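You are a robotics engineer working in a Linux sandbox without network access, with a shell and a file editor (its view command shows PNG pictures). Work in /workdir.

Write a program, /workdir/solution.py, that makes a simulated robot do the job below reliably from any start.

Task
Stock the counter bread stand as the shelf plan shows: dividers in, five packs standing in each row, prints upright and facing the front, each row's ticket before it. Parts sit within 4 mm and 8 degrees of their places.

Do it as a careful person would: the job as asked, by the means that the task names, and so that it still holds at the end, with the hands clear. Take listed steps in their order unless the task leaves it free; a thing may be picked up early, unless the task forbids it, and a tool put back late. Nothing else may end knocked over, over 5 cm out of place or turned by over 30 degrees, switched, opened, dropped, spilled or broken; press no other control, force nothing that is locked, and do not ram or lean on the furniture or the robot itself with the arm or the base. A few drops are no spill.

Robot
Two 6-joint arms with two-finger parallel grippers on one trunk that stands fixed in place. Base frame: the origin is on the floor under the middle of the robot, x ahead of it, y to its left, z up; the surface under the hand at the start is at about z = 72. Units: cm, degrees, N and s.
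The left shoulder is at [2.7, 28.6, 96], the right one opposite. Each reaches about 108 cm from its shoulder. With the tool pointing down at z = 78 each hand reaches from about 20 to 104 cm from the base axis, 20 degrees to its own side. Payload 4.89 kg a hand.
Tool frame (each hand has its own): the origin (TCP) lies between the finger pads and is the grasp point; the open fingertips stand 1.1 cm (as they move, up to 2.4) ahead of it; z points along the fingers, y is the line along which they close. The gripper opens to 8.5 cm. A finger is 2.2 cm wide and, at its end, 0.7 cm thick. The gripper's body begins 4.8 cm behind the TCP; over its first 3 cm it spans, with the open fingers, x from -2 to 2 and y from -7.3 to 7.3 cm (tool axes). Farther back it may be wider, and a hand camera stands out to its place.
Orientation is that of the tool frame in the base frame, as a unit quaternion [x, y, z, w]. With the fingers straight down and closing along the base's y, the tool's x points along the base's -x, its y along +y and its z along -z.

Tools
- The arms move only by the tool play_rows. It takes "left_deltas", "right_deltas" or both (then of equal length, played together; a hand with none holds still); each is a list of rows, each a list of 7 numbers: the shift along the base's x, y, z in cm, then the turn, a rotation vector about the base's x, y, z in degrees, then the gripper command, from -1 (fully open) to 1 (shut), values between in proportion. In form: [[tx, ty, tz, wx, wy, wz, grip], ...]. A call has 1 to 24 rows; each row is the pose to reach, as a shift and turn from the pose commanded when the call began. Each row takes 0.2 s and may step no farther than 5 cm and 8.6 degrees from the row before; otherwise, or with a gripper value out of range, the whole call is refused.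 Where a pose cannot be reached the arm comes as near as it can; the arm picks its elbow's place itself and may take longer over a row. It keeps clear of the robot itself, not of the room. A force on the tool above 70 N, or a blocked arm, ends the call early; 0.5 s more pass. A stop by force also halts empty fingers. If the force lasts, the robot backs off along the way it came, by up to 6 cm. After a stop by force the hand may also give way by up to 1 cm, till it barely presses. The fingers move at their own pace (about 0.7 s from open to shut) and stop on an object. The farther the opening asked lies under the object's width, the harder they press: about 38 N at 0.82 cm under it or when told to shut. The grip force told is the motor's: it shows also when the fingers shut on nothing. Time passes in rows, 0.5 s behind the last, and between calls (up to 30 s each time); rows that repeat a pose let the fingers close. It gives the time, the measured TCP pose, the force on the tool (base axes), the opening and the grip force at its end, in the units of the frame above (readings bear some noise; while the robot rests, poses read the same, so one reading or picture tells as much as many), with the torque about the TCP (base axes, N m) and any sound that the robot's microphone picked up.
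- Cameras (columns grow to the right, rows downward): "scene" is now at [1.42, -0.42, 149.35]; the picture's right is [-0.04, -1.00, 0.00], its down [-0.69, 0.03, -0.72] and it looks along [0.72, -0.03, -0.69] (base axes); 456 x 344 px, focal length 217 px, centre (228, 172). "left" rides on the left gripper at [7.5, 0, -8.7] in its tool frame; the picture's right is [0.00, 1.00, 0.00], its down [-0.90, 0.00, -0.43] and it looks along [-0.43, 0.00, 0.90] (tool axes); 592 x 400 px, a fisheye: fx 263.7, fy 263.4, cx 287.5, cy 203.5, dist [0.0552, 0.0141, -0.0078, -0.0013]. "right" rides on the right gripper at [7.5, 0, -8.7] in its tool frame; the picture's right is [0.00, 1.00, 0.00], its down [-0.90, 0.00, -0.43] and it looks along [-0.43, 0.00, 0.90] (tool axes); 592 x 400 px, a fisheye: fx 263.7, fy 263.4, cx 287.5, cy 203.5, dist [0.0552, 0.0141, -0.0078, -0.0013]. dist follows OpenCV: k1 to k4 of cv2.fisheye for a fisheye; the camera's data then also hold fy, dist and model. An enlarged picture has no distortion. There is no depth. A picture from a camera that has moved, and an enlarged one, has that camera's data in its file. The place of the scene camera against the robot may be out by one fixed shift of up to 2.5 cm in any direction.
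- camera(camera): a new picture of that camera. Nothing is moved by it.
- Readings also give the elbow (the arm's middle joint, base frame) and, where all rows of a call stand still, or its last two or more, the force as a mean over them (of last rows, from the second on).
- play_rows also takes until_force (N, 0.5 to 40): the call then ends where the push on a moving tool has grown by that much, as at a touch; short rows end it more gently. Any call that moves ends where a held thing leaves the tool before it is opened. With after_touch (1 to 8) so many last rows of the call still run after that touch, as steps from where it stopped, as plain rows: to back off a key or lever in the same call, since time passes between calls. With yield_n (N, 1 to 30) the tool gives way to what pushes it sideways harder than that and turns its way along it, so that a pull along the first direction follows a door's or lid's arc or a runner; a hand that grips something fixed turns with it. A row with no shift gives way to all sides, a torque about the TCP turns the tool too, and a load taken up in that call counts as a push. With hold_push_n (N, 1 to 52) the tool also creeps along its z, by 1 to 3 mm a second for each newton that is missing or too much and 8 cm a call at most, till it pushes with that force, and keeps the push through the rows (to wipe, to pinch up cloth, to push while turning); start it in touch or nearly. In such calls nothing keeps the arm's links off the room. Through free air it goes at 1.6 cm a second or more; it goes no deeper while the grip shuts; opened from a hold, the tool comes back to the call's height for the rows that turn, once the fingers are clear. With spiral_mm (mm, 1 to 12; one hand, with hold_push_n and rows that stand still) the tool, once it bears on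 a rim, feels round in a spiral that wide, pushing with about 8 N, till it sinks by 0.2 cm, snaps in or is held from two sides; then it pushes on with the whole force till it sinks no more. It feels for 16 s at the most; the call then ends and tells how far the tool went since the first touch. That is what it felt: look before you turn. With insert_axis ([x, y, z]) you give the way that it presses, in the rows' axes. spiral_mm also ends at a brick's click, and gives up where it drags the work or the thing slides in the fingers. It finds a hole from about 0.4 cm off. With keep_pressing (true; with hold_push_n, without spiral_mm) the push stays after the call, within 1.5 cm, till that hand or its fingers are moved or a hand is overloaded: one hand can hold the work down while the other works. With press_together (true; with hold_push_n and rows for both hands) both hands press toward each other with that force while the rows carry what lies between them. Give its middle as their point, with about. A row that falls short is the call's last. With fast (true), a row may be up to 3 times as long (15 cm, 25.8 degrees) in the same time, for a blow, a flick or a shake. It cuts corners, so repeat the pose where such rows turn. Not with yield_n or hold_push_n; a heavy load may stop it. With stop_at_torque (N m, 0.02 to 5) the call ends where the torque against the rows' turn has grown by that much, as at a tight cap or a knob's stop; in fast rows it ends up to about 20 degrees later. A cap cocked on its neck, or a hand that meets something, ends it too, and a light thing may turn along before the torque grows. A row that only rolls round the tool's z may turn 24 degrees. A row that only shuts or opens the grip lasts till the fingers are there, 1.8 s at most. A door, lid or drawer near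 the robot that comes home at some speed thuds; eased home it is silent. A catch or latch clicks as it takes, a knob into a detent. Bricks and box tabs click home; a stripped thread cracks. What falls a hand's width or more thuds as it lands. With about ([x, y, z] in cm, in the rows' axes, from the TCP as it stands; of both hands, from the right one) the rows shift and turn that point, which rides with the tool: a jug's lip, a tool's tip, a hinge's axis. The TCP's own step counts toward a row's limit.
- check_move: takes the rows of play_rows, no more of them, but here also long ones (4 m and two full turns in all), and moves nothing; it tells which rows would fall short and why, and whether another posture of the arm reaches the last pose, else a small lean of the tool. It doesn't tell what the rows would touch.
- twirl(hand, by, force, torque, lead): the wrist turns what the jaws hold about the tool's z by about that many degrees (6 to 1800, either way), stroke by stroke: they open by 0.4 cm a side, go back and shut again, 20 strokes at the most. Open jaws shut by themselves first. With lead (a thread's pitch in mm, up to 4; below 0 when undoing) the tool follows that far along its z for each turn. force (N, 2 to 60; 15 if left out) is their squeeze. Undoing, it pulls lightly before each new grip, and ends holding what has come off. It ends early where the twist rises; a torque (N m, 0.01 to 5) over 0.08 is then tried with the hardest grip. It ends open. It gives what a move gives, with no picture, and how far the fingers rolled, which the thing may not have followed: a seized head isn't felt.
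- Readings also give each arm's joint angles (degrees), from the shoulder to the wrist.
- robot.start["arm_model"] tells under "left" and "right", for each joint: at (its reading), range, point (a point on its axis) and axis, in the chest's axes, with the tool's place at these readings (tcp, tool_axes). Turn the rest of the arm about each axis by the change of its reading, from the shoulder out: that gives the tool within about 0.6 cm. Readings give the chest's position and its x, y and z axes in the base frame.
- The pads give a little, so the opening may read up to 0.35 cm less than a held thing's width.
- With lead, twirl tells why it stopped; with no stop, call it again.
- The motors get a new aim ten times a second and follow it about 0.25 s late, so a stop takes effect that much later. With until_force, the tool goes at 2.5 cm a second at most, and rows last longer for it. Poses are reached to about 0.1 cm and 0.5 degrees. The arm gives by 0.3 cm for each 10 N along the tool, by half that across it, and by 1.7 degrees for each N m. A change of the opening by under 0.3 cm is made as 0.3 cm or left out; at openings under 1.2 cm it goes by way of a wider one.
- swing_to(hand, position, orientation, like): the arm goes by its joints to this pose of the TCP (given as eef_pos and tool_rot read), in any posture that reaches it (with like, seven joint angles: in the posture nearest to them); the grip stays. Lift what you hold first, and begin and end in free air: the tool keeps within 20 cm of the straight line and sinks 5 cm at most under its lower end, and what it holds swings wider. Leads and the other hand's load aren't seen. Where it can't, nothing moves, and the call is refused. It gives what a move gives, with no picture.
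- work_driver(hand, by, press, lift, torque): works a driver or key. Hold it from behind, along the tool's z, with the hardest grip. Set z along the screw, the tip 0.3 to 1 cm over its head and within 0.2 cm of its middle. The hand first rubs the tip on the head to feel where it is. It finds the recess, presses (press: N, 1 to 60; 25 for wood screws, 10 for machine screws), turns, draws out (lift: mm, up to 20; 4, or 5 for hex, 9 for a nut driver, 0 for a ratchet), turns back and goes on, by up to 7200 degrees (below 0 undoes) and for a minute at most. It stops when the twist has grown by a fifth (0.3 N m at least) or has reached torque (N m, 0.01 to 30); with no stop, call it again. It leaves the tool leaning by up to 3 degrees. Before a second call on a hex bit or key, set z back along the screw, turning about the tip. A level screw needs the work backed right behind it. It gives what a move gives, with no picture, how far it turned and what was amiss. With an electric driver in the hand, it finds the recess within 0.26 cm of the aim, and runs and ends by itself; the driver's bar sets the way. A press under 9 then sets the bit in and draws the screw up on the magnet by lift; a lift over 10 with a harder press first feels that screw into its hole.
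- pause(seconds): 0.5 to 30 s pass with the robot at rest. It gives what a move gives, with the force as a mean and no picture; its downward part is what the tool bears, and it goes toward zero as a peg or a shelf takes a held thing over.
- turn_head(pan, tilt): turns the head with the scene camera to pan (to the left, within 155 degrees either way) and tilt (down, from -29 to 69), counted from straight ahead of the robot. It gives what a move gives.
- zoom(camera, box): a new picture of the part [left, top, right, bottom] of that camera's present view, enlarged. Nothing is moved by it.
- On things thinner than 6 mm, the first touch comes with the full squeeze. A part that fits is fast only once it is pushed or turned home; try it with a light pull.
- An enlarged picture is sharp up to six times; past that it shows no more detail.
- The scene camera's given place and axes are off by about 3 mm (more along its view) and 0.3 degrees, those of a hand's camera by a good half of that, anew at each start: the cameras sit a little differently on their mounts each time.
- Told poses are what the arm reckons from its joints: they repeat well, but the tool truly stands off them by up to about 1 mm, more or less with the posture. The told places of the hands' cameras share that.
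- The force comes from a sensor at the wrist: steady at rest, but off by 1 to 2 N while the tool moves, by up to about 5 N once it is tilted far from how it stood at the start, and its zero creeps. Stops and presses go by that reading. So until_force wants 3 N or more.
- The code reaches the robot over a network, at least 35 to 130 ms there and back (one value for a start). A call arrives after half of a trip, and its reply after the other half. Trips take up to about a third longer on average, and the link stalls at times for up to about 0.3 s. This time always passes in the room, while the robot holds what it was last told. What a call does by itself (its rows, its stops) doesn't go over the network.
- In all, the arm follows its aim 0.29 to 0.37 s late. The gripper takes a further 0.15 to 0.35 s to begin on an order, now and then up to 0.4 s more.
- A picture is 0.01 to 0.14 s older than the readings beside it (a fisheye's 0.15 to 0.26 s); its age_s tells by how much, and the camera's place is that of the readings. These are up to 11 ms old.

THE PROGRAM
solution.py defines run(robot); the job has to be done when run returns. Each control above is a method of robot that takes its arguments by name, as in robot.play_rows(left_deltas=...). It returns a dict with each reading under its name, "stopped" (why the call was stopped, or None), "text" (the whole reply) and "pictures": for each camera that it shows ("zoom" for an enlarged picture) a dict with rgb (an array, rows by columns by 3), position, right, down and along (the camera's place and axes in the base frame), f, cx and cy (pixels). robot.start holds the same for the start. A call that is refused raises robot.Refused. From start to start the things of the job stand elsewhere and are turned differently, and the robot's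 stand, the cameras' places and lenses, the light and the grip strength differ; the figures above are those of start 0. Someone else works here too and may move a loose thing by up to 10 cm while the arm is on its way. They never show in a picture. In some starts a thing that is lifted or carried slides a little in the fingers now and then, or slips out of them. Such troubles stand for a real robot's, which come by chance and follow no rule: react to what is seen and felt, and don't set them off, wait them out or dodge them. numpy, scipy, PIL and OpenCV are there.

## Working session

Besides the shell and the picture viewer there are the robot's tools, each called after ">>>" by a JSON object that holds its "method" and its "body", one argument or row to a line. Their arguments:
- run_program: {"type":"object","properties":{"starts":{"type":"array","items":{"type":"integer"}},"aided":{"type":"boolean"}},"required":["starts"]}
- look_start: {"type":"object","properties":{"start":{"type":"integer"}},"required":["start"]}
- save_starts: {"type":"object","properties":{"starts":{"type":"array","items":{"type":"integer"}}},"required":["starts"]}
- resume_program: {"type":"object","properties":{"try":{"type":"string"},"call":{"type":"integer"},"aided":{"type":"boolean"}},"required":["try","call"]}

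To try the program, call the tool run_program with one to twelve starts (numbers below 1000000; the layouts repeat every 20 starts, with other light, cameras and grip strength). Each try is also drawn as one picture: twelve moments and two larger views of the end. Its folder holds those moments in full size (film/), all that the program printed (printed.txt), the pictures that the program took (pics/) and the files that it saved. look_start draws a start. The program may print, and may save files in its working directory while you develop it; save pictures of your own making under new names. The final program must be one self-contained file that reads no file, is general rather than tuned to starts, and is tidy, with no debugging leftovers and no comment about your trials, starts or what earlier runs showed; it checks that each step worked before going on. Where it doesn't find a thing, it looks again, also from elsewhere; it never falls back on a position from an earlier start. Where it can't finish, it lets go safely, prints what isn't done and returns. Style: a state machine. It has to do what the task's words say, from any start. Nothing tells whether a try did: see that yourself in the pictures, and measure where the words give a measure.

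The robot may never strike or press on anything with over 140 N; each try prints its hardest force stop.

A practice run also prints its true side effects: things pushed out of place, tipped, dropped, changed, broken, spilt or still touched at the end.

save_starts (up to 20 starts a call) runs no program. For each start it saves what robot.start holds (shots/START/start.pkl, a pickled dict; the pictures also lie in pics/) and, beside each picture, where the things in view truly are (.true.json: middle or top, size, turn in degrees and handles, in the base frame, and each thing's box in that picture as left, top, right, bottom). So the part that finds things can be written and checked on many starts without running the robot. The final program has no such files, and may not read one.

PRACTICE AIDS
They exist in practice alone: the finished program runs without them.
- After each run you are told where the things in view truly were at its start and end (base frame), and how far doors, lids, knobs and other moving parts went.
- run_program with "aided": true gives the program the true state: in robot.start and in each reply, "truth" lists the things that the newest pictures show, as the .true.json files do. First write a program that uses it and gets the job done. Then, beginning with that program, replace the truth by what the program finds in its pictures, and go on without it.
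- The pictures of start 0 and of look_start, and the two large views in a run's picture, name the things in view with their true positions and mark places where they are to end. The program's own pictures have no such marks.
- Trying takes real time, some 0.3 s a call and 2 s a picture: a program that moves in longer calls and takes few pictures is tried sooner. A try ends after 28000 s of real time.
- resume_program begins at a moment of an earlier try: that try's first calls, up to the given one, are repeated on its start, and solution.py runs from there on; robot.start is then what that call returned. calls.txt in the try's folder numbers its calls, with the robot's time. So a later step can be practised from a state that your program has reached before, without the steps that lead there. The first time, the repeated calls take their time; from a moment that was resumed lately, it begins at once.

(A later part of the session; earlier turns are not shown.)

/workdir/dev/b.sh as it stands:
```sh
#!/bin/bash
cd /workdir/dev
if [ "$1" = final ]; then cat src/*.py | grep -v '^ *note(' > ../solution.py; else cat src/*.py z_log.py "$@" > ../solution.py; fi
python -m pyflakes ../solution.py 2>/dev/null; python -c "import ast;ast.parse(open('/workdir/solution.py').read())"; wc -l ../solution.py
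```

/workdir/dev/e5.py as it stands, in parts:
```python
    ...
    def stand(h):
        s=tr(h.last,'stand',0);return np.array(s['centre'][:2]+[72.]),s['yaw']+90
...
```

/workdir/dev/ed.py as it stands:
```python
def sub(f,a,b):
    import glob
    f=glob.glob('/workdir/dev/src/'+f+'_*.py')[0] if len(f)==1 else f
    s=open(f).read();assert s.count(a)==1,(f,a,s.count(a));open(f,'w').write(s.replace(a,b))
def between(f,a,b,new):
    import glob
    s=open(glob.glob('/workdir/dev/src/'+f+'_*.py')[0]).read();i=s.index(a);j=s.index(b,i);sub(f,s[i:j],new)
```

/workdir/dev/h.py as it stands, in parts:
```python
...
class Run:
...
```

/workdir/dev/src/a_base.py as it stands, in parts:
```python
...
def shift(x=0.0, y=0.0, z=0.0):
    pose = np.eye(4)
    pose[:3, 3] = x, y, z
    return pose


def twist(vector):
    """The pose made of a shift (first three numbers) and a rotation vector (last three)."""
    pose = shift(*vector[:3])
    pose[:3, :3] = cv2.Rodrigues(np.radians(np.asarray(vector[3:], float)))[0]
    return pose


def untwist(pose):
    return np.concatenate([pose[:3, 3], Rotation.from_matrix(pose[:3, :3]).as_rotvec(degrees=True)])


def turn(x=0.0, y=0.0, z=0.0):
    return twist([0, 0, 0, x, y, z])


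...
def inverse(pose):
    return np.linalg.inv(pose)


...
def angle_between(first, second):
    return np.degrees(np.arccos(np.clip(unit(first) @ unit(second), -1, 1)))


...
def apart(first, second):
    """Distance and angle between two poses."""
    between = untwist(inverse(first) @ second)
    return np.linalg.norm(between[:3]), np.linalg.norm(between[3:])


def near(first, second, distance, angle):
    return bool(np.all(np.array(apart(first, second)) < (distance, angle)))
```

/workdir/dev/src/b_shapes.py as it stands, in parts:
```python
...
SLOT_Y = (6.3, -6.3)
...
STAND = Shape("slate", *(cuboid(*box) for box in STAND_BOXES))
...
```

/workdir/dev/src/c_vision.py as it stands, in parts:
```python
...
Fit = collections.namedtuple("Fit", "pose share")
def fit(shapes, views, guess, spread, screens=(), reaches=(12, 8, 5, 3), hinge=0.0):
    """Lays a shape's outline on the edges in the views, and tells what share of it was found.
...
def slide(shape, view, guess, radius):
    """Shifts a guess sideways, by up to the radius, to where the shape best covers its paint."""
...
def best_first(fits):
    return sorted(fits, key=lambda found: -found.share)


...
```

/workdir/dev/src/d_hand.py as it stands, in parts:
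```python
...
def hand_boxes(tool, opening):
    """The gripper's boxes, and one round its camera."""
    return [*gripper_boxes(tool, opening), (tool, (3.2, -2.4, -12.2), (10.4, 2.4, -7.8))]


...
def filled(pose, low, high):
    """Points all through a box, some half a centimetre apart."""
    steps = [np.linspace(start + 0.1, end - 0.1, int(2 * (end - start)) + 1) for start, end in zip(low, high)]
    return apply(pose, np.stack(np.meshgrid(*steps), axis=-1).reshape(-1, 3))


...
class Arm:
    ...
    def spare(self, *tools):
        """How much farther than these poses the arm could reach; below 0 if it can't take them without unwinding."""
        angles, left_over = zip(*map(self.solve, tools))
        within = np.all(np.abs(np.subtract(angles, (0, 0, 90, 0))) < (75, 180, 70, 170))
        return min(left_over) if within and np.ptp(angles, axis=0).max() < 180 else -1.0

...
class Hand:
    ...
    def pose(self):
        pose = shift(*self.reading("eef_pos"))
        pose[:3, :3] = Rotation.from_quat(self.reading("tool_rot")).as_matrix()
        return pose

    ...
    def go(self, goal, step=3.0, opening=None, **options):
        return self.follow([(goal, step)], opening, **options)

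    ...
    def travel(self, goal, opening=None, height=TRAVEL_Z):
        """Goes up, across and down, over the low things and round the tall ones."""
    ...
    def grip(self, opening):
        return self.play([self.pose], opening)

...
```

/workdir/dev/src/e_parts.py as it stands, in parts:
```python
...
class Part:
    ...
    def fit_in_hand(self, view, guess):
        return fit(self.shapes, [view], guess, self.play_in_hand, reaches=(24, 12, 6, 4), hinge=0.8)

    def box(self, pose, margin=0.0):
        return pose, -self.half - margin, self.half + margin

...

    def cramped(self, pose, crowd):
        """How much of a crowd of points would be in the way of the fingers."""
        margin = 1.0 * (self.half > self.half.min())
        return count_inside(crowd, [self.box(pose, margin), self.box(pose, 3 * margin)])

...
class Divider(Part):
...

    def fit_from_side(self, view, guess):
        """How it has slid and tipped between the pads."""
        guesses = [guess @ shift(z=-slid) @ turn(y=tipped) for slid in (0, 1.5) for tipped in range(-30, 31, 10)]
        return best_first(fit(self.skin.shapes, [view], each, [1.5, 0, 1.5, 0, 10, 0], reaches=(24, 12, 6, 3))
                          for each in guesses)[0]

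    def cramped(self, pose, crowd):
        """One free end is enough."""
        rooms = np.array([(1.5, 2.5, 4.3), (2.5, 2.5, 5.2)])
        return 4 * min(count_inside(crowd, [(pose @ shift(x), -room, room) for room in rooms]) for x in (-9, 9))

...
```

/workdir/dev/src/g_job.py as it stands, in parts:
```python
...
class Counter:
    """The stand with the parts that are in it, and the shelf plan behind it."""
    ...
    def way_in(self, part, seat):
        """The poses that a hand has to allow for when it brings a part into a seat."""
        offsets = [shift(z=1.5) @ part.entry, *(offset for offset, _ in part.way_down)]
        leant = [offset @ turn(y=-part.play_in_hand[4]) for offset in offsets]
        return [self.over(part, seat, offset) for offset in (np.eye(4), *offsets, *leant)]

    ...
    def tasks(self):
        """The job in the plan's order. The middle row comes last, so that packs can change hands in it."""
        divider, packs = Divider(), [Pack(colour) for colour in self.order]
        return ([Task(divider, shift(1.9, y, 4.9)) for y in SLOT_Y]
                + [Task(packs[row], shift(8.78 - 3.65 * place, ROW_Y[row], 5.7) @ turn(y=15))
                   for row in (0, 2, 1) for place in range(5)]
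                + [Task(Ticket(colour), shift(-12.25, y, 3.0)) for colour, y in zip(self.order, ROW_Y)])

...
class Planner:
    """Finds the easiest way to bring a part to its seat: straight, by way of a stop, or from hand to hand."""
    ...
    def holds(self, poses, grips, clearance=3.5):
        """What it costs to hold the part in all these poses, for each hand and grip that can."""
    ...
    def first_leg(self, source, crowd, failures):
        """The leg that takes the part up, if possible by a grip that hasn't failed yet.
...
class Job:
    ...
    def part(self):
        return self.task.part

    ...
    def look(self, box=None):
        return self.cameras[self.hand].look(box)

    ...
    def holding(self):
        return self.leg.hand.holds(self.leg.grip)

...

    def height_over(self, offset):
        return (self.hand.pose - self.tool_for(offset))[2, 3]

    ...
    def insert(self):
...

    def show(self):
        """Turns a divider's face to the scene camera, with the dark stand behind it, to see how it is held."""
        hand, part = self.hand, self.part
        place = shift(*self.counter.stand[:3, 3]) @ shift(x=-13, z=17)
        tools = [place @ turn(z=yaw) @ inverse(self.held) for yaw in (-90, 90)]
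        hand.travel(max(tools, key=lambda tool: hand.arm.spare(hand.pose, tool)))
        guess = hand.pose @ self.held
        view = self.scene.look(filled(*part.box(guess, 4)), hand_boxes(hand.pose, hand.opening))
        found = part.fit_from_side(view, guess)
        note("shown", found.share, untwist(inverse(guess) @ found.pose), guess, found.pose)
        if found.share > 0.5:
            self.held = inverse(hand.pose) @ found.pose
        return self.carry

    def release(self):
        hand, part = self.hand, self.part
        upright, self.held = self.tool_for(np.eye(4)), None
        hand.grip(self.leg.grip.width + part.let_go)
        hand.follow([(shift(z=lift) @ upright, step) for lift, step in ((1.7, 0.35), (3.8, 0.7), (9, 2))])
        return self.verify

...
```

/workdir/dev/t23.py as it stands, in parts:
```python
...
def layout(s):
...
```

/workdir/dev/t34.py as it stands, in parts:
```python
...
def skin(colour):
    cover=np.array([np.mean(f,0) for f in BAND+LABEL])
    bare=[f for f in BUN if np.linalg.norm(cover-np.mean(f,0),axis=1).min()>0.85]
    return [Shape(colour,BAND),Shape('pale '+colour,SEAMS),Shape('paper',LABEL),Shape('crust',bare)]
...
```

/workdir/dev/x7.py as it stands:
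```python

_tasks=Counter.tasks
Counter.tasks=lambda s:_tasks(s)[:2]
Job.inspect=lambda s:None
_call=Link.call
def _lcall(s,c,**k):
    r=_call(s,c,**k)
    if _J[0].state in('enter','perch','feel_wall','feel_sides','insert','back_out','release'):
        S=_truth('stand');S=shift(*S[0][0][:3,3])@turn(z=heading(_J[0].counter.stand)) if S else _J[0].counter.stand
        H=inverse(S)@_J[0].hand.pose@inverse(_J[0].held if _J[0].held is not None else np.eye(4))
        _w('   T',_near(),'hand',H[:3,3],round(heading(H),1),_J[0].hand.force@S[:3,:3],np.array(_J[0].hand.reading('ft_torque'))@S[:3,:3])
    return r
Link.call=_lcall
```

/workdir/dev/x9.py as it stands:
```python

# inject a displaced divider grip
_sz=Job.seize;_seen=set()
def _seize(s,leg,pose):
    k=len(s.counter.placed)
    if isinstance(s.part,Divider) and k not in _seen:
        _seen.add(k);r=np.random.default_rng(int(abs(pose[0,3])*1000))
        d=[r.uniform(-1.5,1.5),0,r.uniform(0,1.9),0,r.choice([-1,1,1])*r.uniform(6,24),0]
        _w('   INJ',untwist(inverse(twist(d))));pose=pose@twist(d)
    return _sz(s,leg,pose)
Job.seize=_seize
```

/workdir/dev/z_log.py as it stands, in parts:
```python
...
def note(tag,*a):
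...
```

>>> {"method": "run_program", "body": {
  "starts": [0,1,3,4,5,12],
  "aided": true
}}

```text
start 0: the program ran to its end; ended at 156 s after 96 calls; force stops 0; side effects: none; picture: runs/040_start0/film.png
truly, at the start (base frame, cm): counter bread stand middle [76.9, -5.5, 76.0], turned -95.0 degrees; row divider middle [80.9, -47.7, 75.3], turned -74.0 degrees; row divider middle [81.8, -51.2, 75.3], turned -74.0 degrees; fresh soft roll pack middle [68.1, -35.3, 75.7], turned -86.0 degrees; fresh soft roll pack middle [73.3, -34.9, 75.7], turned -86.0 degrees; fresh soft roll pack middle [78.5, -34.5, 75.7], turned -86.0 degrees; fresh soft roll pack middle [83.7, -34.0, 75.7], turned -86.0 degrees; fresh soft roll pack middle [88.8, -33.6, 75.7], turned -86.0 degrees; soft roll ticket middle [98.6, -41.4, 75.0], turned -122.0 degrees; fresh milk roll pack middle [69.3, 40.7, 75.7], turned -88.0 degrees; fresh milk roll pack middle [74.5, 41.0, 75.7], turned -88.0 degrees; fresh milk roll pack middle [79.7, 41.2, 75.7], turned -88.0 degrees; fresh milk roll pack middle [84.9, 41.5, 75.7], turned -88.0 degrees; fresh milk roll pack middle [90.0, 41.7, 75.7], turned -88.0 degrees; milk roll ticket middle [106.7, -28.5, 75.0], turned -122.0 degrees; fresh bean roll pack middle [69.9, 28.2, 75.7], turned -88.0 degrees
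truly, at the end (base frame, cm): counter bread stand middle [76.9, -5.5, 76.0], turned -95.0 degrees; row divider middle [80.8, -47.7, 75.3], turned -74.0 degrees; row divider middle [81.8, -51.2, 75.3], turned -74.0 degrees; fresh soft roll pack middle [68.1, -35.3, 75.7], turned -86.0 degrees; fresh soft roll pack middle [73.3, -34.9, 75.7], turned -86.0 degrees; fresh soft roll pack middle [78.5, -34.5, 75.7], turned -86.0 degrees; fresh soft roll pack middle [83.7, -34.0, 75.7], turned -86.0 degrees; fresh soft roll pack middle [88.8, -33.6, 75.7], turned -86.0 degrees; soft roll ticket middle [98.6, -41.4, 75.0], turned -122.0 degrees; fresh milk roll pack middle [69.3, 40.7, 75.7], turned -88.0 degrees; fresh milk roll pack middle [74.5, 41.0, 75.7], turned -88.0 degrees; fresh milk roll pack middle [79.7, 41.2, 75.7], turned -88.0 degrees; fresh milk roll pack middle [84.9, 41.5, 75.7], turned -88.0 degrees; fresh milk roll pack middle [90.0, 41.7, 75.7], turned -88.0 degrees; milk roll ticket middle [106.7, -28.5, 75.0], turned -122.0 degrees; fresh bean roll pack middle [69.9, 28.2, 75.7], turned -88.0 degrees
Trouble: the step 'carry' does not succeed.
Not done: divider, divider.

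start 1: the program ran to its end; ended at 373 s after 212 calls; force stops 0; side effects: none; picture: runs/040_start1/film.png
truly, at the start (base frame, cm): counter bread stand middle [83.8, -2.8, 76.0], turned -90.0 degrees; row divider middle [74.5, -49.7, 75.3], turned -102.0 degrees; row divider middle [73.7, -53.2, 75.3], turned -102.0 degrees; fresh soft roll pack middle [62.1, -34.8, 75.7], turned -94.0 degrees; fresh soft roll pack middle [67.3, -35.1, 75.7], turned -94.0 degrees; fresh soft roll pack middle [72.5, -35.4, 75.7], turned -94.0 degrees; fresh soft roll pack middle [77.7, -35.7, 75.7], turned -94.0 degrees; fresh soft roll pack middle [82.8, -36.0, 75.7], turned -94.0 degrees; soft roll ticket middle [96.5, -42.3, 75.0], turned -108.0 degrees; fresh milk roll pack middle [65.0, 38.3, 75.7], turned -76.0 degrees; fresh milk roll pack middle [70.0, 39.6, 75.7], turned -76.0 degrees; fresh milk roll pack middle [75.0, 40.8, 75.7], turned -76.0 degrees; fresh milk roll pack middle [80.1, 42.1, 75.7], turned -76.0 degrees; fresh milk roll pack middle [85.0, 43.4, 75.7], turned -77.0 degrees; milk roll ticket middle [101.2, -27.8, 75.0], turned -108.0 degrees; fresh bean roll pack middle [68.0, 26.2, 75.7], turned -76.0 degrees
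truly, at the end (base frame, cm): counter bread stand middle [83.8, -2.8, 76.0], turned -90.0 degrees; row divider middle [74.5, -49.7, 75.3], turned -102.0 degrees; row divider middle [73.7, -53.2, 75.3], turned -102.0 degrees; fresh soft roll pack middle [62.1, -34.8, 75.7], turned -94.0 degrees; fresh soft roll pack middle [67.3, -35.1, 75.7], turned -94.0 degrees; fresh soft roll pack middle [72.5, -35.4, 75.7], turned -94.0 degrees; fresh soft roll pack middle [77.7, -35.7, 75.7], turned -94.0 degrees; fresh soft roll pack middle [82.8, -36.0, 75.7], turned -94.0 degrees; soft roll ticket middle [96.5, -42.3, 75.0], turned -108.0 degrees; fresh milk roll pack middle [65.0, 38.3, 75.7], turned -76.0 degrees; fresh milk roll pack middle [70.0, 39.6, 75.7], turned -76.0 degrees; fresh milk roll pack middle [75.0, 40.8, 75.7], turned -76.0 degrees; fresh milk roll pack middle [80.1, 42.1, 75.7], turned -76.0 degrees; fresh milk roll pack middle [85.0, 43.4, 75.7], turned -77.0 degrees; milk roll ticket middle [101.2, -27.8, 75.0], turned -108.0 degrees; fresh bean roll pack middle [68.0, 26.2, 75.7], turned -76.0 degrees
Trouble: the step 'carry' does not succeed.
Not done: divider, divider.

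start 3: the program ran to its end; ended at 244 s after 120 calls; force stops 0; side effects: none; picture: runs/040_start3/film.png
truly, at the start (base frame, cm): counter bread stand middle [82.2, 1.1, 76.0], turned 170.0 degrees; row divider middle [79.6, -39.9, 75.3], turned -81.0 degrees; row divider middle [80.1, -43.4, 75.3], turned -81.0 degrees; fresh soft roll pack middle [67.1, -25.4, 75.7], turned -87.0 degrees; fresh soft roll pack middle [72.3, -25.1, 75.7], turned -87.0 degrees; fresh soft roll pack middle [77.4, -24.8, 75.7], turned -87.0 degrees; fresh soft roll pack middle [82.6, -24.4, 75.7], turned -87.0 degrees; fresh soft roll pack middle [87.7, -24.1, 75.7], turned -87.0 degrees; soft roll ticket middle [98.0, -35.5, 75.0], turned -123.0 degrees; fresh milk roll pack middle [73.0, 43.0, 75.7], turned -91.0 degrees; fresh milk roll pack middle [78.2, 42.9, 75.7], turned -92.0 degrees; fresh milk roll pack middle [83.4, 42.8, 75.7], turned -91.0 degrees; fresh milk roll pack middle [88.6, 42.7, 75.7], turned -91.0 degrees; fresh milk roll pack middle [93.7, 42.6, 75.7], turned -92.0 degrees; milk roll ticket middle [106.3, -22.7, 75.0], turned -123.0 degrees; fresh bean roll pack middle [72.7, 30.5, 75.7], turned -91.0 degrees
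truly, at the end (base frame, cm): counter bread stand middle [82.2, 1.1, 76.0], turned 170.0 degrees; row divider middle [88.1, -1.9, 76.9], turned -10.0 degrees; row divider middle [75.7, 0.3, 76.9], turned 170.0 degrees; fresh soft roll pack middle [67.1, -25.4, 75.7], turned -87.0 degrees; fresh soft roll pack middle [72.3, -25.1, 75.7], turned -87.0 degrees; fresh soft roll pack middle [77.4, -24.8, 75.7], turned -87.0 degrees; fresh soft roll pack middle [82.6, -24.4, 75.7], turned -87.0 degrees; fresh soft roll pack middle [87.7, -24.1, 75.7], turned -87.0 degrees; soft roll ticket middle [98.0, -35.5, 75.0], turned -123.0 degrees; fresh milk roll pack middle [73.0, 43.0, 75.7], turned -91.0 degrees; fresh milk roll pack middle [78.2, 42.9, 75.7], turned -92.0 degrees; fresh milk roll pack middle [83.4, 42.8, 75.7], turned -91.0 degrees; fresh milk roll pack middle [88.6, 42.7, 75.7], turned -91.0 degrees; fresh milk roll pack middle [93.7, 42.6, 75.7], turned -92.0 degrees; milk roll ticket middle [106.3, -22.7, 75.0], turned -123.0 degrees; fresh bean roll pack middle [72.7, 30.5, 75.7], turned -91.0 degrees
The stand is stocked.

start 4: the program ran to its end; ended at 269 s after 137 calls; force stops 0; side effects: none; picture: runs/040_start4/film.png
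truly, at the start (base frame, cm): counter bread stand middle [78.3, -0.5, 76.0], turned -171.0 degrees; row divider middle [71.1, -39.1, 75.3], turned -118.0 degrees; row divider middle [69.4, -42.3, 75.3], turned -118.0 degrees; fresh soft roll pack middle [60.6, -24.9, 75.7], turned -90.0 degrees; fresh soft roll pack middle [65.8, -24.8, 75.7], turned -90.0 degrees; fresh soft roll pack middle [71.0, -24.7, 75.7], turned -90.0 degrees; fresh soft roll pack middle [76.2, -24.7, 75.7], turned -90.0 degrees; fresh soft roll pack middle [81.3, -24.6, 75.7], turned -90.0 degrees; soft roll ticket middle [95.4, -38.7, 75.0], turned -86.0 degrees; fresh milk roll pack middle [71.6, 41.9, 75.7], turned -82.0 degrees; fresh milk roll pack middle [76.8, 42.7, 75.7], turned -82.0 degrees; fresh milk roll pack middle [81.9, 43.4, 75.7], turned -82.0 degrees; fresh milk roll pack middle [87.0, 44.2, 75.7], turned -82.0 degrees; fresh milk roll pack middle [92.1, 44.9, 75.7], turned -83.0 degrees; milk roll ticket middle [94.3, -23.6, 75.0], turned -86.0 degrees; fresh bean roll pack middle [73.4, 29.5, 75.7], turned -82.0 degrees
truly, at the end (base frame, cm): counter bread stand middle [78.3, -0.5, 76.0], turned -171.0 degrees; row divider middle [84.8, -1.4, 76.9], turned -171.0 degrees; row divider middle [72.4, -3.3, 76.9], turned -171.0 degrees; fresh soft roll pack middle [60.6, -24.9, 75.7], turned -90.0 degrees; fresh soft roll pack middle [65.8, -24.8, 75.7], turned -90.0 degrees; fresh soft roll pack middle [71.0, -24.7, 75.7], turned -90.0 degrees; fresh soft roll pack middle [76.2, -24.7, 75.7], turned -90.0 degrees; fresh soft roll pack middle [81.3, -24.6, 75.7], turned -90.0 degrees; soft roll ticket middle [95.4, -38.7, 75.0], turned -86.0 degrees; fresh milk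 roll pack middle [71.6, 41.9, 75.7], turned -82.0 degrees; fresh milk roll pack middle [76.8, 42.7, 75.7], turned -82.0 degrees; fresh milk roll pack middle [81.9, 43.4, 75.7], turned -82.0 degrees; fresh milk roll pack middle [87.0, 44.2, 75.7], turned -82.0 degrees; fresh milk roll pack middle [92.1, 44.9, 75.7], turned -83.0 degrees; milk roll ticket middle [94.3, -23.6, 75.0], turned -86.0 degrees; fresh bean roll pack middle [73.4, 29.5, 75.7], turned -82.0 degrees
The stand is stocked.

start 5: the program ran to its end; ended at 257 s after 125 calls; force stops 0; side effects: none; picture: runs/040_start5/film.png
truly, at the start (base frame, cm): counter bread stand middle [69.8, -16.0, 76.0], turned -89.0 degrees; row divider middle [68.3, -59.9, 75.3], turned -97.0 degrees; row divider middle [67.8, -63.5, 75.3], turned -97.0 degrees; fresh soft roll pack middle [57.2, -45.5, 75.7], turned -89.0 degrees; fresh soft roll pack middle [62.4, -45.4, 75.7], turned -89.0 degrees; fresh soft roll pack middle [67.6, -45.3, 75.7], turned -89.0 degrees; fresh soft roll pack middle [72.8, -45.2, 75.7], turned -89.0 degrees; fresh soft roll pack middle [77.9, -45.1, 75.7], turned -90.0 degrees; soft roll ticket middle [91.4, -56.3, 75.0], turned -117.0 degrees; fresh milk roll pack middle [58.0, 25.9, 75.7], turned -67.0 degrees; fresh milk roll pack middle [62.8, 28.0, 75.7], turned -67.0 degrees; fresh milk roll pack middle [67.6, 30.0, 75.7], turned -67.0 degrees; fresh milk roll pack middle [72.4, 32.1, 75.7], turned -67.0 degrees; fresh milk roll pack middle [77.1, 34.1, 75.7], turned -68.0 degrees; milk roll ticket middle [98.3, -42.8, 75.0], turned -117.0 degrees; fresh bean roll pack middle [62.9, 14.4, 75.7], turned -67.0 degrees
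truly, at the end (base frame, cm): counter bread stand middle [69.8, -15.9, 76.0], turned -89.0 degrees; row divider middle [71.6, -9.6, 76.9], turned -89.0 degrees; row divider middle [71.8, -22.3, 76.9], turned -89.0 degrees; fresh soft roll pack middle [57.2, -45.5, 75.7], turned -89.0 degrees; fresh soft roll pack middle [62.4, -45.4, 75.7], turned -89.0 degrees; fresh soft roll pack middle [67.6, -45.3, 75.7], turned -89.0 degrees; fresh soft roll pack middle [72.8, -45.2, 75.7], turned -89.0 degrees; fresh soft roll pack middle [77.9, -45.1, 75.7], turned -90.0 degrees; soft roll ticket middle [91.4, -56.3, 75.0], turned -117.0 degrees; fresh milk roll pack middle [58.0, 25.9, 75.7], turned -67.0 degrees; fresh milk roll pack middle [62.8, 28.0, 75.7], turned -67.0 degrees; fresh milk roll pack middle [67.6, 30.0, 75.7], turned -67.0 degrees; fresh milk roll pack middle [72.4, 32.1, 75.7], turned -67.0 degrees; fresh milk roll pack middle [77.1, 34.1, 75.7], turned -68.0 degrees; milk roll ticket middle [98.3, -42.8, 75.0], turned -117.0 degrees; fresh bean roll pack middle [62.9, 14.4, 75.7], turned -67.0 degrees
The stand is stocked.

start 12: the program ran to its end; ended at 218 s after 110 calls; force stops 0; side effects: none; picture: runs/040_start12/film.png
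truly, at the start (base frame, cm): counter bread stand middle [76.5, 1.0, 76.0], turned -90.0 degrees; row divider middle [71.3, -41.3, 75.3], turned -108.0 degrees; row divider middle [70.2, -44.8, 75.3], turned -108.0 degrees; fresh soft roll pack middle [58.0, -26.3, 75.7], turned -96.0 degrees; fresh soft roll pack middle [63.2, -26.9, 75.7], turned -96.0 degrees; fresh soft roll pack middle [68.4, -27.4, 75.7], turned -96.0 degrees; fresh soft roll pack middle [73.5, -27.9, 75.7], turned -96.0 degrees; fresh soft roll pack middle [78.6, -28.4, 75.7], turned -97.0 degrees; soft roll ticket middle [86.6, -42.1, 75.0], turned -96.0 degrees; fresh milk roll pack middle [65.0, 42.2, 75.7], turned -72.0 degrees; fresh milk roll pack middle [69.9, 43.8, 75.7], turned -72.0 degrees; fresh milk roll pack middle [74.9, 45.4, 75.7], turned -72.0 degrees; fresh milk roll pack middle [79.8, 47.1, 75.7], turned -72.0 degrees; fresh milk roll pack middle [84.6, 48.7, 75.7], turned -72.0 degrees; milk roll ticket middle [88.2, -27.0, 75.0], turned -96.0 degrees; fresh bean roll pack middle [68.9, 30.3, 75.7], turned -72.0 degrees
truly, at the end (base frame, cm): counter bread stand middle [76.5, 1.0, 76.0], turned -90.0 degrees; row divider middle [78.4, 7.3, 76.9], turned -90.0 degrees; row divider middle [78.4, -5.3, 76.9], turned -90.0 degrees; fresh soft roll pack middle [58.0, -26.3, 75.7], turned -96.0 degrees; fresh soft roll pack middle [63.2, -26.9, 75.7], turned -96.0 degrees; fresh soft roll pack middle [68.4, -27.4, 75.7], turned -96.0 degrees; fresh soft roll pack middle [73.5, -27.9, 75.7], turned -96.0 degrees; fresh soft roll pack middle [78.6, -28.4, 75.7], turned -97.0 degrees; soft roll ticket middle [86.6, -42.1, 75.0], turned -96.0 degrees; fresh milk roll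 pack middle [65.0, 42.2, 75.7], turned -72.0 degrees; fresh milk roll pack middle [69.9, 43.8, 75.7], turned -72.0 degrees; fresh milk roll pack middle [74.9, 45.4, 75.7], turned -72.0 degrees; fresh milk roll pack middle [79.8, 47.1, 75.7], turned -72.0 degrees; fresh milk roll pack middle [84.6, 48.7, 75.7], turned -72.0 degrees; milk roll ticket middle [88.2, -27.0, 75.0], turned -96.0 degrees; fresh bean roll pack middle [68.9, 30.3, 75.7], turned -72.0 degrees
The stand is stocked.
```

```bash
cd /workdir/dev; python k.py '040*' | cut -c1-900
```

```text
040_start0 find 
approach@36 <leg right 0 0.48 0.0 0> {v9 1.0 (7,-42,3) r-0,0 y21 e0.0 t0} grasp <INJ [ -0.22 0. -0.52 0. -22.31 0. ]> <seize 0.0 0.29 32.6> carry align {v10 0.5 (2,0,14) r0,0 y0 e0.9 t22} perch <sag 3.41> back_out show <shown 0.96 [ -0.19 0. -0.92 -0. -22.64 -0.01]> carry carry carry carry carry carry carry carry carry carry carry carry carry carry carry carry carry carry carry give_up inspect END divider (7.6 -41.7 3.3 y21 t0) (8.9 -45.1 3.3 y21 t0)
040_start1 find 
approach@36 <leg right 1 1.53 0.0 0> {v9 1.0 (-10,-47,3) r-0,-0 y-12 e0.3 t0} grasp <INJ [ 0.36 0. -0.07 0. -16.15 0. ]> <seize 0.0 0.26 22.0> carry align {v10 0.4 (2,0,14) r-0,0 y0 e0.5 t16} perch <sag 1.89> back_out show <shown 0.96 [ 0.7 0. -0.22 0.01 -16.87 -0.16]> carry align {v12 0.7 (2,0,14) r0,0 y0 e0.3 t0} back_out show <shown 0.96 [ 0.1 0. 0.02 -0. -0.2 -0.> carry align {v14 0.8 (2,0,14) r-0,-0 y0 e0.3 t0} back_out show <shown 0.96 [-0.02 0. -0.01 0.03 0.05 0.12]> carry align {v16 0.7 (2,-0,14) r0,-0 y-0 e0.3 t0} back_out show <shown 0.96 [-0. -0. -0. 0.01 -0.01 0.03]> carry align {v18 0.7 (2,0,14) r-0,0 y1 e0.3 t0} back_out show <shown 0.96 [ 0.01 -0. -0. -0. 0.17 -0.01]> carry align {v20 0.7 (2,-0,14) r-0,0 y-1 e0.3 t0} back_out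 show <shown 0.96 [-0.01 -0. 0. 0.04 -0.06 0.14]> carry align {v22 0.7 (2,0,14) r0,-0 y-0 e0.3 t0} back_out show <shown 0.96 [ 0.02 0. -0.01 0.04 0.18
040_start12 find 
approach@34 <leg right 0 0.91 0.0 0> {v9 1.0 (-5,-42,3) r0,-0 y-18 e0.1 t0} grasp <INJ [-1.08 0. 0.24 0. 14.31 0. ]> <seize 0.0 0.29 31.1> carry align {v10 0.8 (2,0,14) r-0,0 y0 e1.3 t15} perch <sag 2.08> back_out show <shown 0.97 [-1.41 -0. 0.15 0.02 14.31 -0.06]> carry align {v12 0.9 (2,0,14) r0,-0 y-0 e0.4 t0} perch <sag -0.23> <wall -0.18> insert verify {v13 1.0 (2,6,5) r-0,0 y0 e0.1 t0} tick_off 
approach@71 <leg right 0 0.39 0.0 0> {v14 1.0 (-6,-46,3) r0,-0 y-17 e0.0 t0} grasp <INJ [-0.85 0. -1.78 0. -6.99 0. ]> <seize 0.0 0.29 31.4> carry align {v15 0.7 (2,0,14) r0,0 y0 e1.9 t7} perch <sag 2.93> back_out show <shown 0.95 [-1.08 0. -2.02 0. -7.25 -0.02]> carry align {v17 0.8 (2,-0,14) r-0,-0 y-0 e0.3 t0} perch <sag -0.24> <wall -0.07> insert verify {v18 1.0 (2,-6,5) r-0,0 y0 e0.1 t0} tick_off inspect END divider (1.9 6.3 4.9 y0 t0) (1.9 -6.3 4.9 y0 t0)
040_start3 find 
approach@34 <leg right 1 1.41 0.0 0> {v9 1.0 (41,4,3) r0,-0 y109 e0.3 t0} grasp <INJ [-1.02 0. -1.1 0. 6.61 0. ]> <seize 0.0 0.27 31.5> carry align {v10 0.6 (2,0,14) r-0,0 y-180 e1.3 t7} perch <sag 1.62> back_out show <shown 0.89 [-0.83 0. -1.07 -0. 6.12 0.02]> carry align {v12 0.7 (2,0,14) r-0,0 y-180 e0.2 t0} perch <sag 0.09> <wall 0.24> insert verify {v13 1.0 (2,6,5) r0,0 y-180 e0.1 t0} tick_off find 
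approach@72 <leg right 0 0.44 0.0 0> {v15 1.0 (44,6,3) r-0,-0 y109 e0.2 t0} grasp <INJ [ 0.1 0. -1.17 0. -6.27 0. ]> <seize 0.0 0.27 31.4> carry align {v16 0.8 (2,-0,14) r0,0 y0 e1.3 t6} perch <sag 2.21> back_out show <shown 0.78 [ 0.04 0. -1.22 0.01 -5.49 -0.04]> carry align {v18 0.9 (2,0,14) r-0,0 y-0 e0.3 t0} perch <sag 4.91> back_out show <shown 0.67 [ 0.07 -0. 0.07 0.01 -3.52 0.05]> carry align {v20 0.9 (2,0,14) r0,-0 y0 e0.2 t0} perch <sag 0.02> <wall 0.18> insert verify {v21 0.9 (2,-6,5) r0,0 y-0 e0.2 t0} tick_off inspect END divider (1.9 6.3 4.9 y180 t0) (1.9 -6.3 4.9 y0 t0)
040_start4 find 
approach@34 <leg right 0 0.45 0.0 0> {v9 1.0 (37,-13,3) r0,0 y53 e0.2 t0} grasp <INJ [-1.46 0. -1.05 0. 19.87 0. ]> <seize 0.0 0.29 35.4> carry align {v10 0.7 (2,-0,14) r-0,0 y0 e1.8 t20} perch <sag 4.11> back_out show <shown 0.86 [-1.44 0. -1.24 0. 20.2 -0.01]> carry align {v12 0.9 (2,-0,14) r0,-0 y-0 e0.2 t1} perch <sag 5.33> back_out show <shown 0.9 [-0.08 0. -0.02 -0.02 -0.67 0.07]> carry align {v14 0.9 (2,0,14) r0,-0 y0 e0.2 t1} perch <sag -0.07> <wall -0.01> insert verify {v15 1.0 (2,6,5) r0,0 y-0 e0.1 t0} tick_off 
approach@82 <leg right 0 0.39 0.0 0> {v16 1.0 (40,-15,3) r0,0 y53 e0.2 t0} grasp <INJ [-1.24 0. -1.4 0. 17.19 0. ]> <seize 0.0 0.29 35.8> carry align {v17 0.7 (2,-0,14) r-0,-0 y-0 e1.9 t17} perch <sag 4.01> back_out show <shown 0.76 [-1.26 0. -1.57 -0. 17.36 0.02]> carry align {v19 0.7 (2,0,14) r0,-0 y-0 e0.2 t0} perch <sag -0.09> <wall 0.11> insert back_out show <shown 0.79 [-0.07 -0. -0.16 0.01 0.9 0.06]> carry align {v21 0.8 (2,-0,14) r0,0 y0 e0.2 t0} perch <sag -0.13> <wall 0.08> insert verify {v22 1.0 (2,-6,5) r0,0 y-0 e0.1 t0} tick_off inspect END divider (1.9 6.3 4.9 y0 t0) (1.8 -6.3 4.9 y0 t0)
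040_start5 find 
approach@35 <leg right 0 0.5 0.0 0> {v9 1.0 (-2,-44,3) r-0,0 y-8 e0.1 t0} grasp <INJ [ -1.12 0. -0.61 0. -20.66 0. ]> <seize 0.0 0.29 19.4> carry align {v10 0.6 (2,0,14) r0,0 y0 e1.4 t20} perch <sag 2.13> back_out show <shown 0.96 [ -1.23 -0. -0.49 0.01 -10.21 0.03]> carry align {v12 0.8 (2,0,14) r0,0 y0 e0.1 t0} perch <sag -0.03> <wall 0.13> insert verify {v13 0.9 (2,6,5) r-0,0 y0 e0.1 t0} tick_off 
approach@70 <leg right 0 0.41 0.0 0> {v14 1.0 (-2,-48,3) r0,0 y-8 e0.2 t0} grasp <INJ [ 1.6 0. -0.42 0. -19.24 0. ]> <seize 0.0 0.29 20.1> carry align {v15 0.6 (2,0,14) r-0,-0 y-0 e1.5 t19} perch <sag 2.18> back_out show <shown 0.94 [ 1.53 -0.01 -0.36 0.02 -22.15 -0.18]> carry align {v17 0.9 (2,-0,14) r0,-0 y-0 e0.1 t0} perch <sag -0.07> <wall 0.21> insert back_out show <shown 0.91 [-0.04 0.01 0.05 -0.03 -0.78 -0.1 ]> carry align {v19 0.8 (2,0,14) r0,-0 y0 e0.1 t0} perch <sag 0.06> <wall 0.15> insert verify {v20 1.0 (2,-6,5) r-0,0 y0 e0.1 t0} tick_off inspect END divider (1.9 6.3 4.9 y0 t0) (1.9 -6.4 4.9 y0 t0)
```

```bash
cd /workdir/dev; grep -m3 -A1 '^carry' /workdir/runs/040_start0/res.txt | grep STOP | cut -c1-200; grep -A1 '^enter' /workdir/runs/040_start1/res.txt | sed -n 4,5p | cut -c1-200;  python - <<'E'
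exec(open('/workdir/dev/h.py').read())
for r in('040_start0','040_start1'):
    R=Run(r)
    print([(n,{k:v for k,v in c.items() if 'reach' in k}) for n,c in R.calls.items() if any('reach' in k for k in c)][:1])
E
for s in 4 5; do awk '/^perch divider 1/{n++} n==2' /workdir/runs/040_start$s/res.txt | awk '/^show/{exit} {print}' | grep -v STOP | sed 's/  */ /g' | cut -c1-150; done
```

```text
enter divider 0 call 58 t 110.3
   T TRUE [ 1.4  2.6 14.9] y0 t2 h[84.0, 89.8] hand [ 1.44  2.61 14.67] -0.0 [ 0.3 -0.2 -0.4] [0.03 0.03 0.  ]
[(55, {'right hand out of reach, approached as far as the arm can': 'row 11 (row 11: joint 3 at its end (1 is at the shoulder); short by 1.2 cm and 5.0 degrees)'})]
[(59, {'right hand out of reach, approached as far as the arm can': 'row 2 (row 2: joint 3 at its end (1 is at the shoulder); short by 0.5 cm and 1.0 degrees)'})]
perch divider 1 call 103 t 197.2
 T TRUE [ 1.1 -6.26 7.1 ] y0 t6 h[75.6, 82.7] hand [ 2.26 -6.24 6.95] 0.1 [ 1.27 -0.92 0.6 ] [-0.03 0.16 -0.07]
 T TRUE [ 1.09 -6.36 6.1 ] y0 t6 h[74.5, 81.6] hand [ 2.23 -6.25 5.88] 0.2 [ 1.02 -1.18 -0.1 ] [-0.01 0.24 -0.11]
 T TRUE [ 1.1 -6.26 6.1 ] y0 t6 h[74.5, 81.6] hand [ 2.23 -6.25 5.88] 0.2 [ 1.35 -1.03 -0.1 ] [-0.04 0.27 -0.16]
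 sag -0.09 [-0.8 -1.5 -0.1] TRUE [ 1.1 -6.26 6.1 ] y0 t6 h[74.5, 81.6]
 T TRUE [ 1.1 -6.26 6. ] y0 t6 h[74.4, 81.6] hand [ 2.25 -6.2 5.88] 0.5 [0.85 0.27 0.3 ] [-0.04 0.13 0.01]
 T TRUE [ 1.1 -6.26 6. ] y0 t6 h[74.4, 81.6] hand [ 1.21 -6.18 6.01] 0.3 [0.13 0.18 0.4 ] [-0.02 0.01 0.02]
 T TRUE [ 1.1 -6.26 6. ] y0 t6 h[74.4, 81.6] hand [ 1.2 -6.22 5.99] -0.0 [ 0.09 -1.94 0.1 ] [-0.03 0.04 -0.14]
 sides -0.09 0
feel_wall divider 1 call 109 t 211.3
 T TRUE [ 0.97 -6.44 8.9 ] y0 t4 h[77.7, 84.2] hand [ 1.03 -6.39 8.95] 0.6 [ 0.99 -0.16 -0.5 ] [-0.06 0.1 -0.07]
 T TRUE [ 1.78 -6.47 8.9 ] y0 t4 h[77.7, 84.2] hand [ 1.81 -6.41 8.93] 0.8 [-0.71 0.01 -0.1 ] [-0.03 0.06 -0.01]
 T TRUE [ 1.78 -6.47 8.9 ] y0 t4 h[77.7, 84.2] hand [ 1.81 -6.41 8.94] 0.6 [-0.61 -0. -0.3 ] [-0.02 0.07 0.01]
 wall 0.11 [-0.1 0.6 -0.3]
insert divider 1 call 112 t 219.0
 T TRUE [ 1.68 -6.46 7.7 ] y0 t5 h[76.4, 83.1] hand [ 1.82 -6.4 7.76] 0.6 [0.85 0.27 1. ] [-0.05 0.14 0.02]
 in [-0.05 0.29 2.85] [ 0.4 -0.8 1. ] TRUE [ 1.68 -6.46 7.7 ] y0 t5 h[76.4, 83.1]
back_out divider 1 call 113 t 222.4
 T TRUE [ 1.78 -6.47 15.9 ] y0 t5 h[84.4, 91.4] hand [ 1.83 -6.43 15.93] 0.2 [ 0.18 -0.13 -0.7 ] [0.01 0.02 0.01]
perch divider 1 call 91 t 185.4
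 T TRUE [ 1.12 -6.32 7.1 ] y0 t6 h[75.4, 82.8] hand [ 0.17 -6.23 7.03] 0.4 [-0.71 -0.69 -0.6 ] [ 0.05 -0.07 0.02]
 T TRUE [ 1.12 -6.22 6. ] y0 t6 h[74.4, 81.6] hand [ 0.18 -6.2 5.95] 0.3 [-0.7 -0.19 0.3 ] [-0.03 -0.02 0.01]
 T TRUE [ 1.12 -6.22 6. ] y0 t6 h[74.4, 81.6] hand [ 0.19 -6.17 5.95] 0.3 [-0.51 -0.99 0. ] [-0.02 -0.05 -0.04]
 sag -0.07 [-0.5 -1. 0. ] TRUE [ 1.12 -6.22 6. ] y0 t6 h[74.4, 81.6]
 T TRUE [ 1.12 -6.22 6. ] y0 t6 h[74.4, 81.6] hand [ 0.2 -6.17 5.95] 0.7 [-0.52 -1.19 0.4 ] [ 0.17 -0.08 -0.03]
 T TRUE [ 1.12 -6.22 6. ] y0 t6 h[74.4, 81.6] hand [ 1.25 -6.09 6.03] 0.2 [-0.6 0.31 1.1 ] [-0.03 -0.09 0.01]
 T TRUE [ 1.12 -6.32 6.1 ] y0 t6 h[74.4, 81.7] hand [ 1.24 -6.23 5.99] 0.1 [-0.61 -0.79 -0.1 ] [-0.04 -0.05 -0.05]
 sides 0.0 0
feel_wall divider 1 call 97 t 198.3
 T TRUE [ 0.82 -6.41 9. ] y0 t5 h[77.6, 84.5] hand [ 0.97 -6.37 8.95] 0.4 [ 0.51 0.39 -0.1 ] [-0.04 0.09 -0.04]
 T TRUE [ 1.72 -6.42 9. ] y0 t5 h[77.5, 84.4] hand [ 1.89 -6.41 8.88] 0.4 [-0.3 0.2 0.2] [-0.01 -0.01 -0.01]
 T TRUE [ 1.82 -6.42 9.1 ] y0 t5 h[77.6, 84.5] hand [ 1.93 -6.41 8.99] 0.4 [-0.4 0.11 -0.2 ] [ 0.02 -0.02 -0.01]
 wall 0.21 [-0.4 0.1 -0.2]
insert divider 1 call 100 t 205.8
 T TRUE [ 1.72 -6.42 7.9 ] y0 t6 h[76.3, 83.4] hand [ 1.88 -6.41 7.78] 0.4 [-0.89 1.01 1.2 ] [-0.13 -0.01 -0.02]
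 in [-0.34 -0.04 2.87] [-0.9 1. 1.2] TRUE [ 1.72 -6.42 7.9 ] y0 t6 h[76.3, 83.4]
back_out divider 1 call 101 t 208.8
 T TRUE [ 1.72 -6.42 16.1 ] y0 t6 h[84.5, 91.6] hand [ 1.88 -6.41 15.95] 0.4 [-0.49 0.51 -0.6 ] [-0.07 -0.07 -0.04]
```

```bash
cd /workdir/dev; cat t23.py | head -30
```

```text
# offline planning over all layouts
exec(open('/workdir/dev/h.py').read())
import json
class R0: pass
def plan_pose(s):
    f=f'/tmp/plan{s}.pkl'
    if os.path.exists(f): return pickle.load(open(f,'rb'))
    for d in sorted(glob.glob('/workdir/runs/0[1-9]*_start*/log.pkl'))[::-1]:
        if int(d.split('start')[1].split('/')[0])%20==s:
            try:
                for e in Run(d.split('/')[3]).v:
                    for b in e[4]:
                        if tuple(b[1])[1]<-20: pickle.dump(b[0],open(f,'wb'));return b[0]
            except Exception: pass
def layout(s):
    r=R0();r.start=pickle.load(open(f'/workdir/shots/{s}/start.pkl','rb'));link=Link(r);H=[Hand(link,x) for x in('left','right')]
    T={}
    for c in ('scene','left','right'):
        for t in json.load(open(f'/workdir/shots/{s}/pics/000_{c}.true.json'))['things']: T[t['name'],tuple(t['centre'])]=t
    p={'truth':list(T.values())};C=Counter();C.stand=S=truth(p,'stand')[0];C.order=COLOURS;C.plan=plan_pose(s)
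    if C.plan is None:
        q={10:(92.2,-15.2,-6),11:(97.2,3.3,2)}.get(s,(S[0,3]+21,S[1,3]+3,0));C.plan=shift(q[0],q[1],72.1)@turn(z=q[2])@PLAN_LEAN
    m=truth(p,'milk roll pack')[0];g=truth(p,'soft roll pack')[0];tk=truth(p,'soft roll ticket')[0]
    col=lambda m,y=0:[levelled(m)@shift(5.17*k,y)@turn(y=15) for k in range(5)]
    return C,H,truth(p,'divider')[:2]+col(g)+col(m,-12.5)+col(m)+[tk,tk@shift(y=15.2),tk@shift(y=7.6)]
if __name__=='__main__':
  rng=np.random.default_rng(int(os.environ.get('SEED',0)));J=float(os.environ.get('J',0))
  for s in map(int,sys.argv[1:] or range(20)):
    C,H,src=layout(s);o=[];t0=time.time()
    D=shift(*rng.uniform(-J,J,2));C.stand=D@C.stand;C.plan=D@C.plan
```

```bash
cd /workdir/dev; cat > t83.py <<'E'
__name__='x';exec(open('/workdir/dev/t23.py').read())
for s in range(20):
    C,H,src=layout(s);o=[]
    for k,task in enumerate(C.tasks()[:2]):
        P=Planner(C,H,task);leg=P.first_leg(src[k],None,collections.Counter());part=task.part
        o.append('|%s g%d'%(leg.hand.side[0],part.grips.index(leg.grip)))
        for pitch in(-24,-16,-9,9,16,24):
            held=inverse(leg.grip.pose)@twist([0,0,-1,0,pitch,0]);hold=dataclasses.replace(leg.grip,pose=inverse(held))
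            ok=[l for l in P.legs if l.hand is leg.hand and angle_between(l.grip.pose[1,:3],held[:3,1])<10 and (l.hand,hold) in P.holds(C.way_in(part,l.seat),[hold])]
            o.append('s' if any(near(l.seat,leg.seat,.1,1) for l in ok) else 'F' if ok else '-')
        C.placed.append(task)
    print(s,*o)
E
python t83.py
```

```text
0 |r g0 F F F s s s |r g0 F s s s s s
1 |r g1 - - - s s s |r g0 F F F s s s
2 |r g0 F F s s s s |r g0 s s s s s s
3 |r g1 - - s s s s |r g0 s s s s s s
4 |r g0 s s s s F F |r g0 s s s s s s
5 |r g0 s s s s s s |r g0 s s s s s s
6 |r g0 F s s s s s |r g0 s s s s s s
7 |r g0 F s s s s s |r g0 s s s s s s
8 |r g0 F F s s s s |r g0 F s s s s s
9 |r g0 F s s s s s |r g0 s s s s s s
10 |r g0 s s s s s s |r g0 s s s s s s
11 |r g0 F s s s s s |r g0 s s s s s s
12 |r g0 F F F s s s |r g0 F F s s s s
13 |r g0 F F F s s s |r g0 F s s s s s
14 |r g0 F F s s s s |r g0 s s s s s s
15 |r g0 F F F s s s |r g0 F s s s s s
16 |r g0 F F F s s s |r g0 F s s s s s
17 |r g1 - - - s s s |r g0 F F F s s s
18 |r g0 F F s s s s |r g0 - s s s s s
19 |r g0 F s s s s s |r g0 s s s s s s
```

```bash
cd /workdir/dev; cat > /tmp/e.py <<'E'
from ed import sub, between
between('g','    def show(self):','    def release(self):','''    def show(self):
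        """Turns a divider's face to the scene camera, with the dark stand behind it, to see how it is held."""
        hand, grip, part = self.hand, self.leg.grip, self.part
        hand.travel(self.crosswise(shift(*self.counter.stand[:3, 3]) @ shift(x=-13, z=17)))
        meant = hand.pose @ inverse(grip.pose)
        view = self.scene.look(filled(*part.box(meant, 4)), hand_boxes(hand.pose, hand.opening))
        slip = part.slip(view, meant)
        note("shown", 0, slip)
        self.held = inverse(grip.pose) @ shift(*slip[:3])
        return self.level if abs(slip[4]) > 5 and self.visits[self.level] < 4 and self.holding() else self.carry

    def level(self):
        """Rights a tipped divider in the fingers by pressing its low end on the floor of the free rows."""
        tool = self.crosswise(self.counter.stand @ shift(-4, SLOT_Y[1], 4.4))
        if not self.hand.travel(shift(z=8) @ tool):
            self.hand.go(tool, 0.35, until_force=12)
        return self.show

''')
sub('g','''    def height_over(self, offset):''','''    def crosswise(self, place):
        """The tool's pose that has the held part at a place, turned a quarter one way or the other."""
        tools = [place @ turn(z=yaw) @ inverse(self.held) for yaw in (-90, 90)]
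        return max(tools, key=lambda tool: min(self.hand.arm.spare(tool), 3) - apart(self.hand.pose, tool)[1] / 180)

    def height_over(self, offset):''')
between('e','    def fit_from_side','    def cramped(self, pose, crowd):\n        """One','''    def slip(self, view, meant):
        """How far a view of its face shows it shifted and turned about the pads; not at all if it doesn't show."""
        guesses = [meant @ shift(z=-slid) @ turn(y=tipped) for slid in (0, 1.5) for tipped in range(-30, 31, 10)]
        fits = [fit(self.skin.shapes, [view], guess, [1.5, 0, 1.5, 0, 10, 0], reaches=FAR) for guess in guesses]
        pose = best_first([Fit(meant, 0.5), *fits])[0].pose
        return untwist(shift(z=-1.5) @ inverse(meant) @ pose @ shift(z=1.5))

''')
E
PYTHONPATH=. python /tmp/e.py
sed -i 's/reaches=(24, 12, 6, 4)/reaches=FAR/' src/*.py
python - <<'E'
import sys;sys.path.insert(0,'/workdir/dev')
from ed import sub
sub('c','''Fit = collections.namedtuple("Fit", "pose share")
''','''Fit = collections.namedtuple("Fit", "pose share")
FAR = (24, 12, 6, 4)    # how many pixels away the rounds of a fit look for edges when the guess is rough
''')
sub('g','''                nearer = fit([STAND], [view], slide(STAND, view, rough, 14).pose, [2, 2, 0.1, 0, 0, 3],
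                             reaches=(24, 12, 6, 3)).pose''','''                slid = slide(STAND, view, rough, 14).pose
                nearer = fit([STAND], [view], slid, [2, 2, 0.1, 0, 0, 3], reaches=FAR).pose''')
sub('g','''        undone = ", ".join(task.part.name for task in self.disturbed + self.undone + self.todo)
        print(f"Not done: {undone or 'the whole job'}." if undone or not self.counter.order else "The stand is stocked.")''','''        undone = [task.part.name for task in self.disturbed + self.undone + self.todo]
        undone += [] if self.counter.order else ["the whole job"]
        print(f"Not done: {', '.join(undone)}." if undone else "The stand is stocked.")''')
sub('g','"""A part that has rolled in the fingers goes the way that suits this grip. If none does, the floor levels it."""','"""A part that has rolled in the fingers goes the way that suits this grip, or else the floor levels it."""')
E
grep -v '^ *note(' src/*.py | cut -d: -f2- | awk 'length>120'; ./b.sh x7.py x9.py
```

```text
2077 ../solution.py
```

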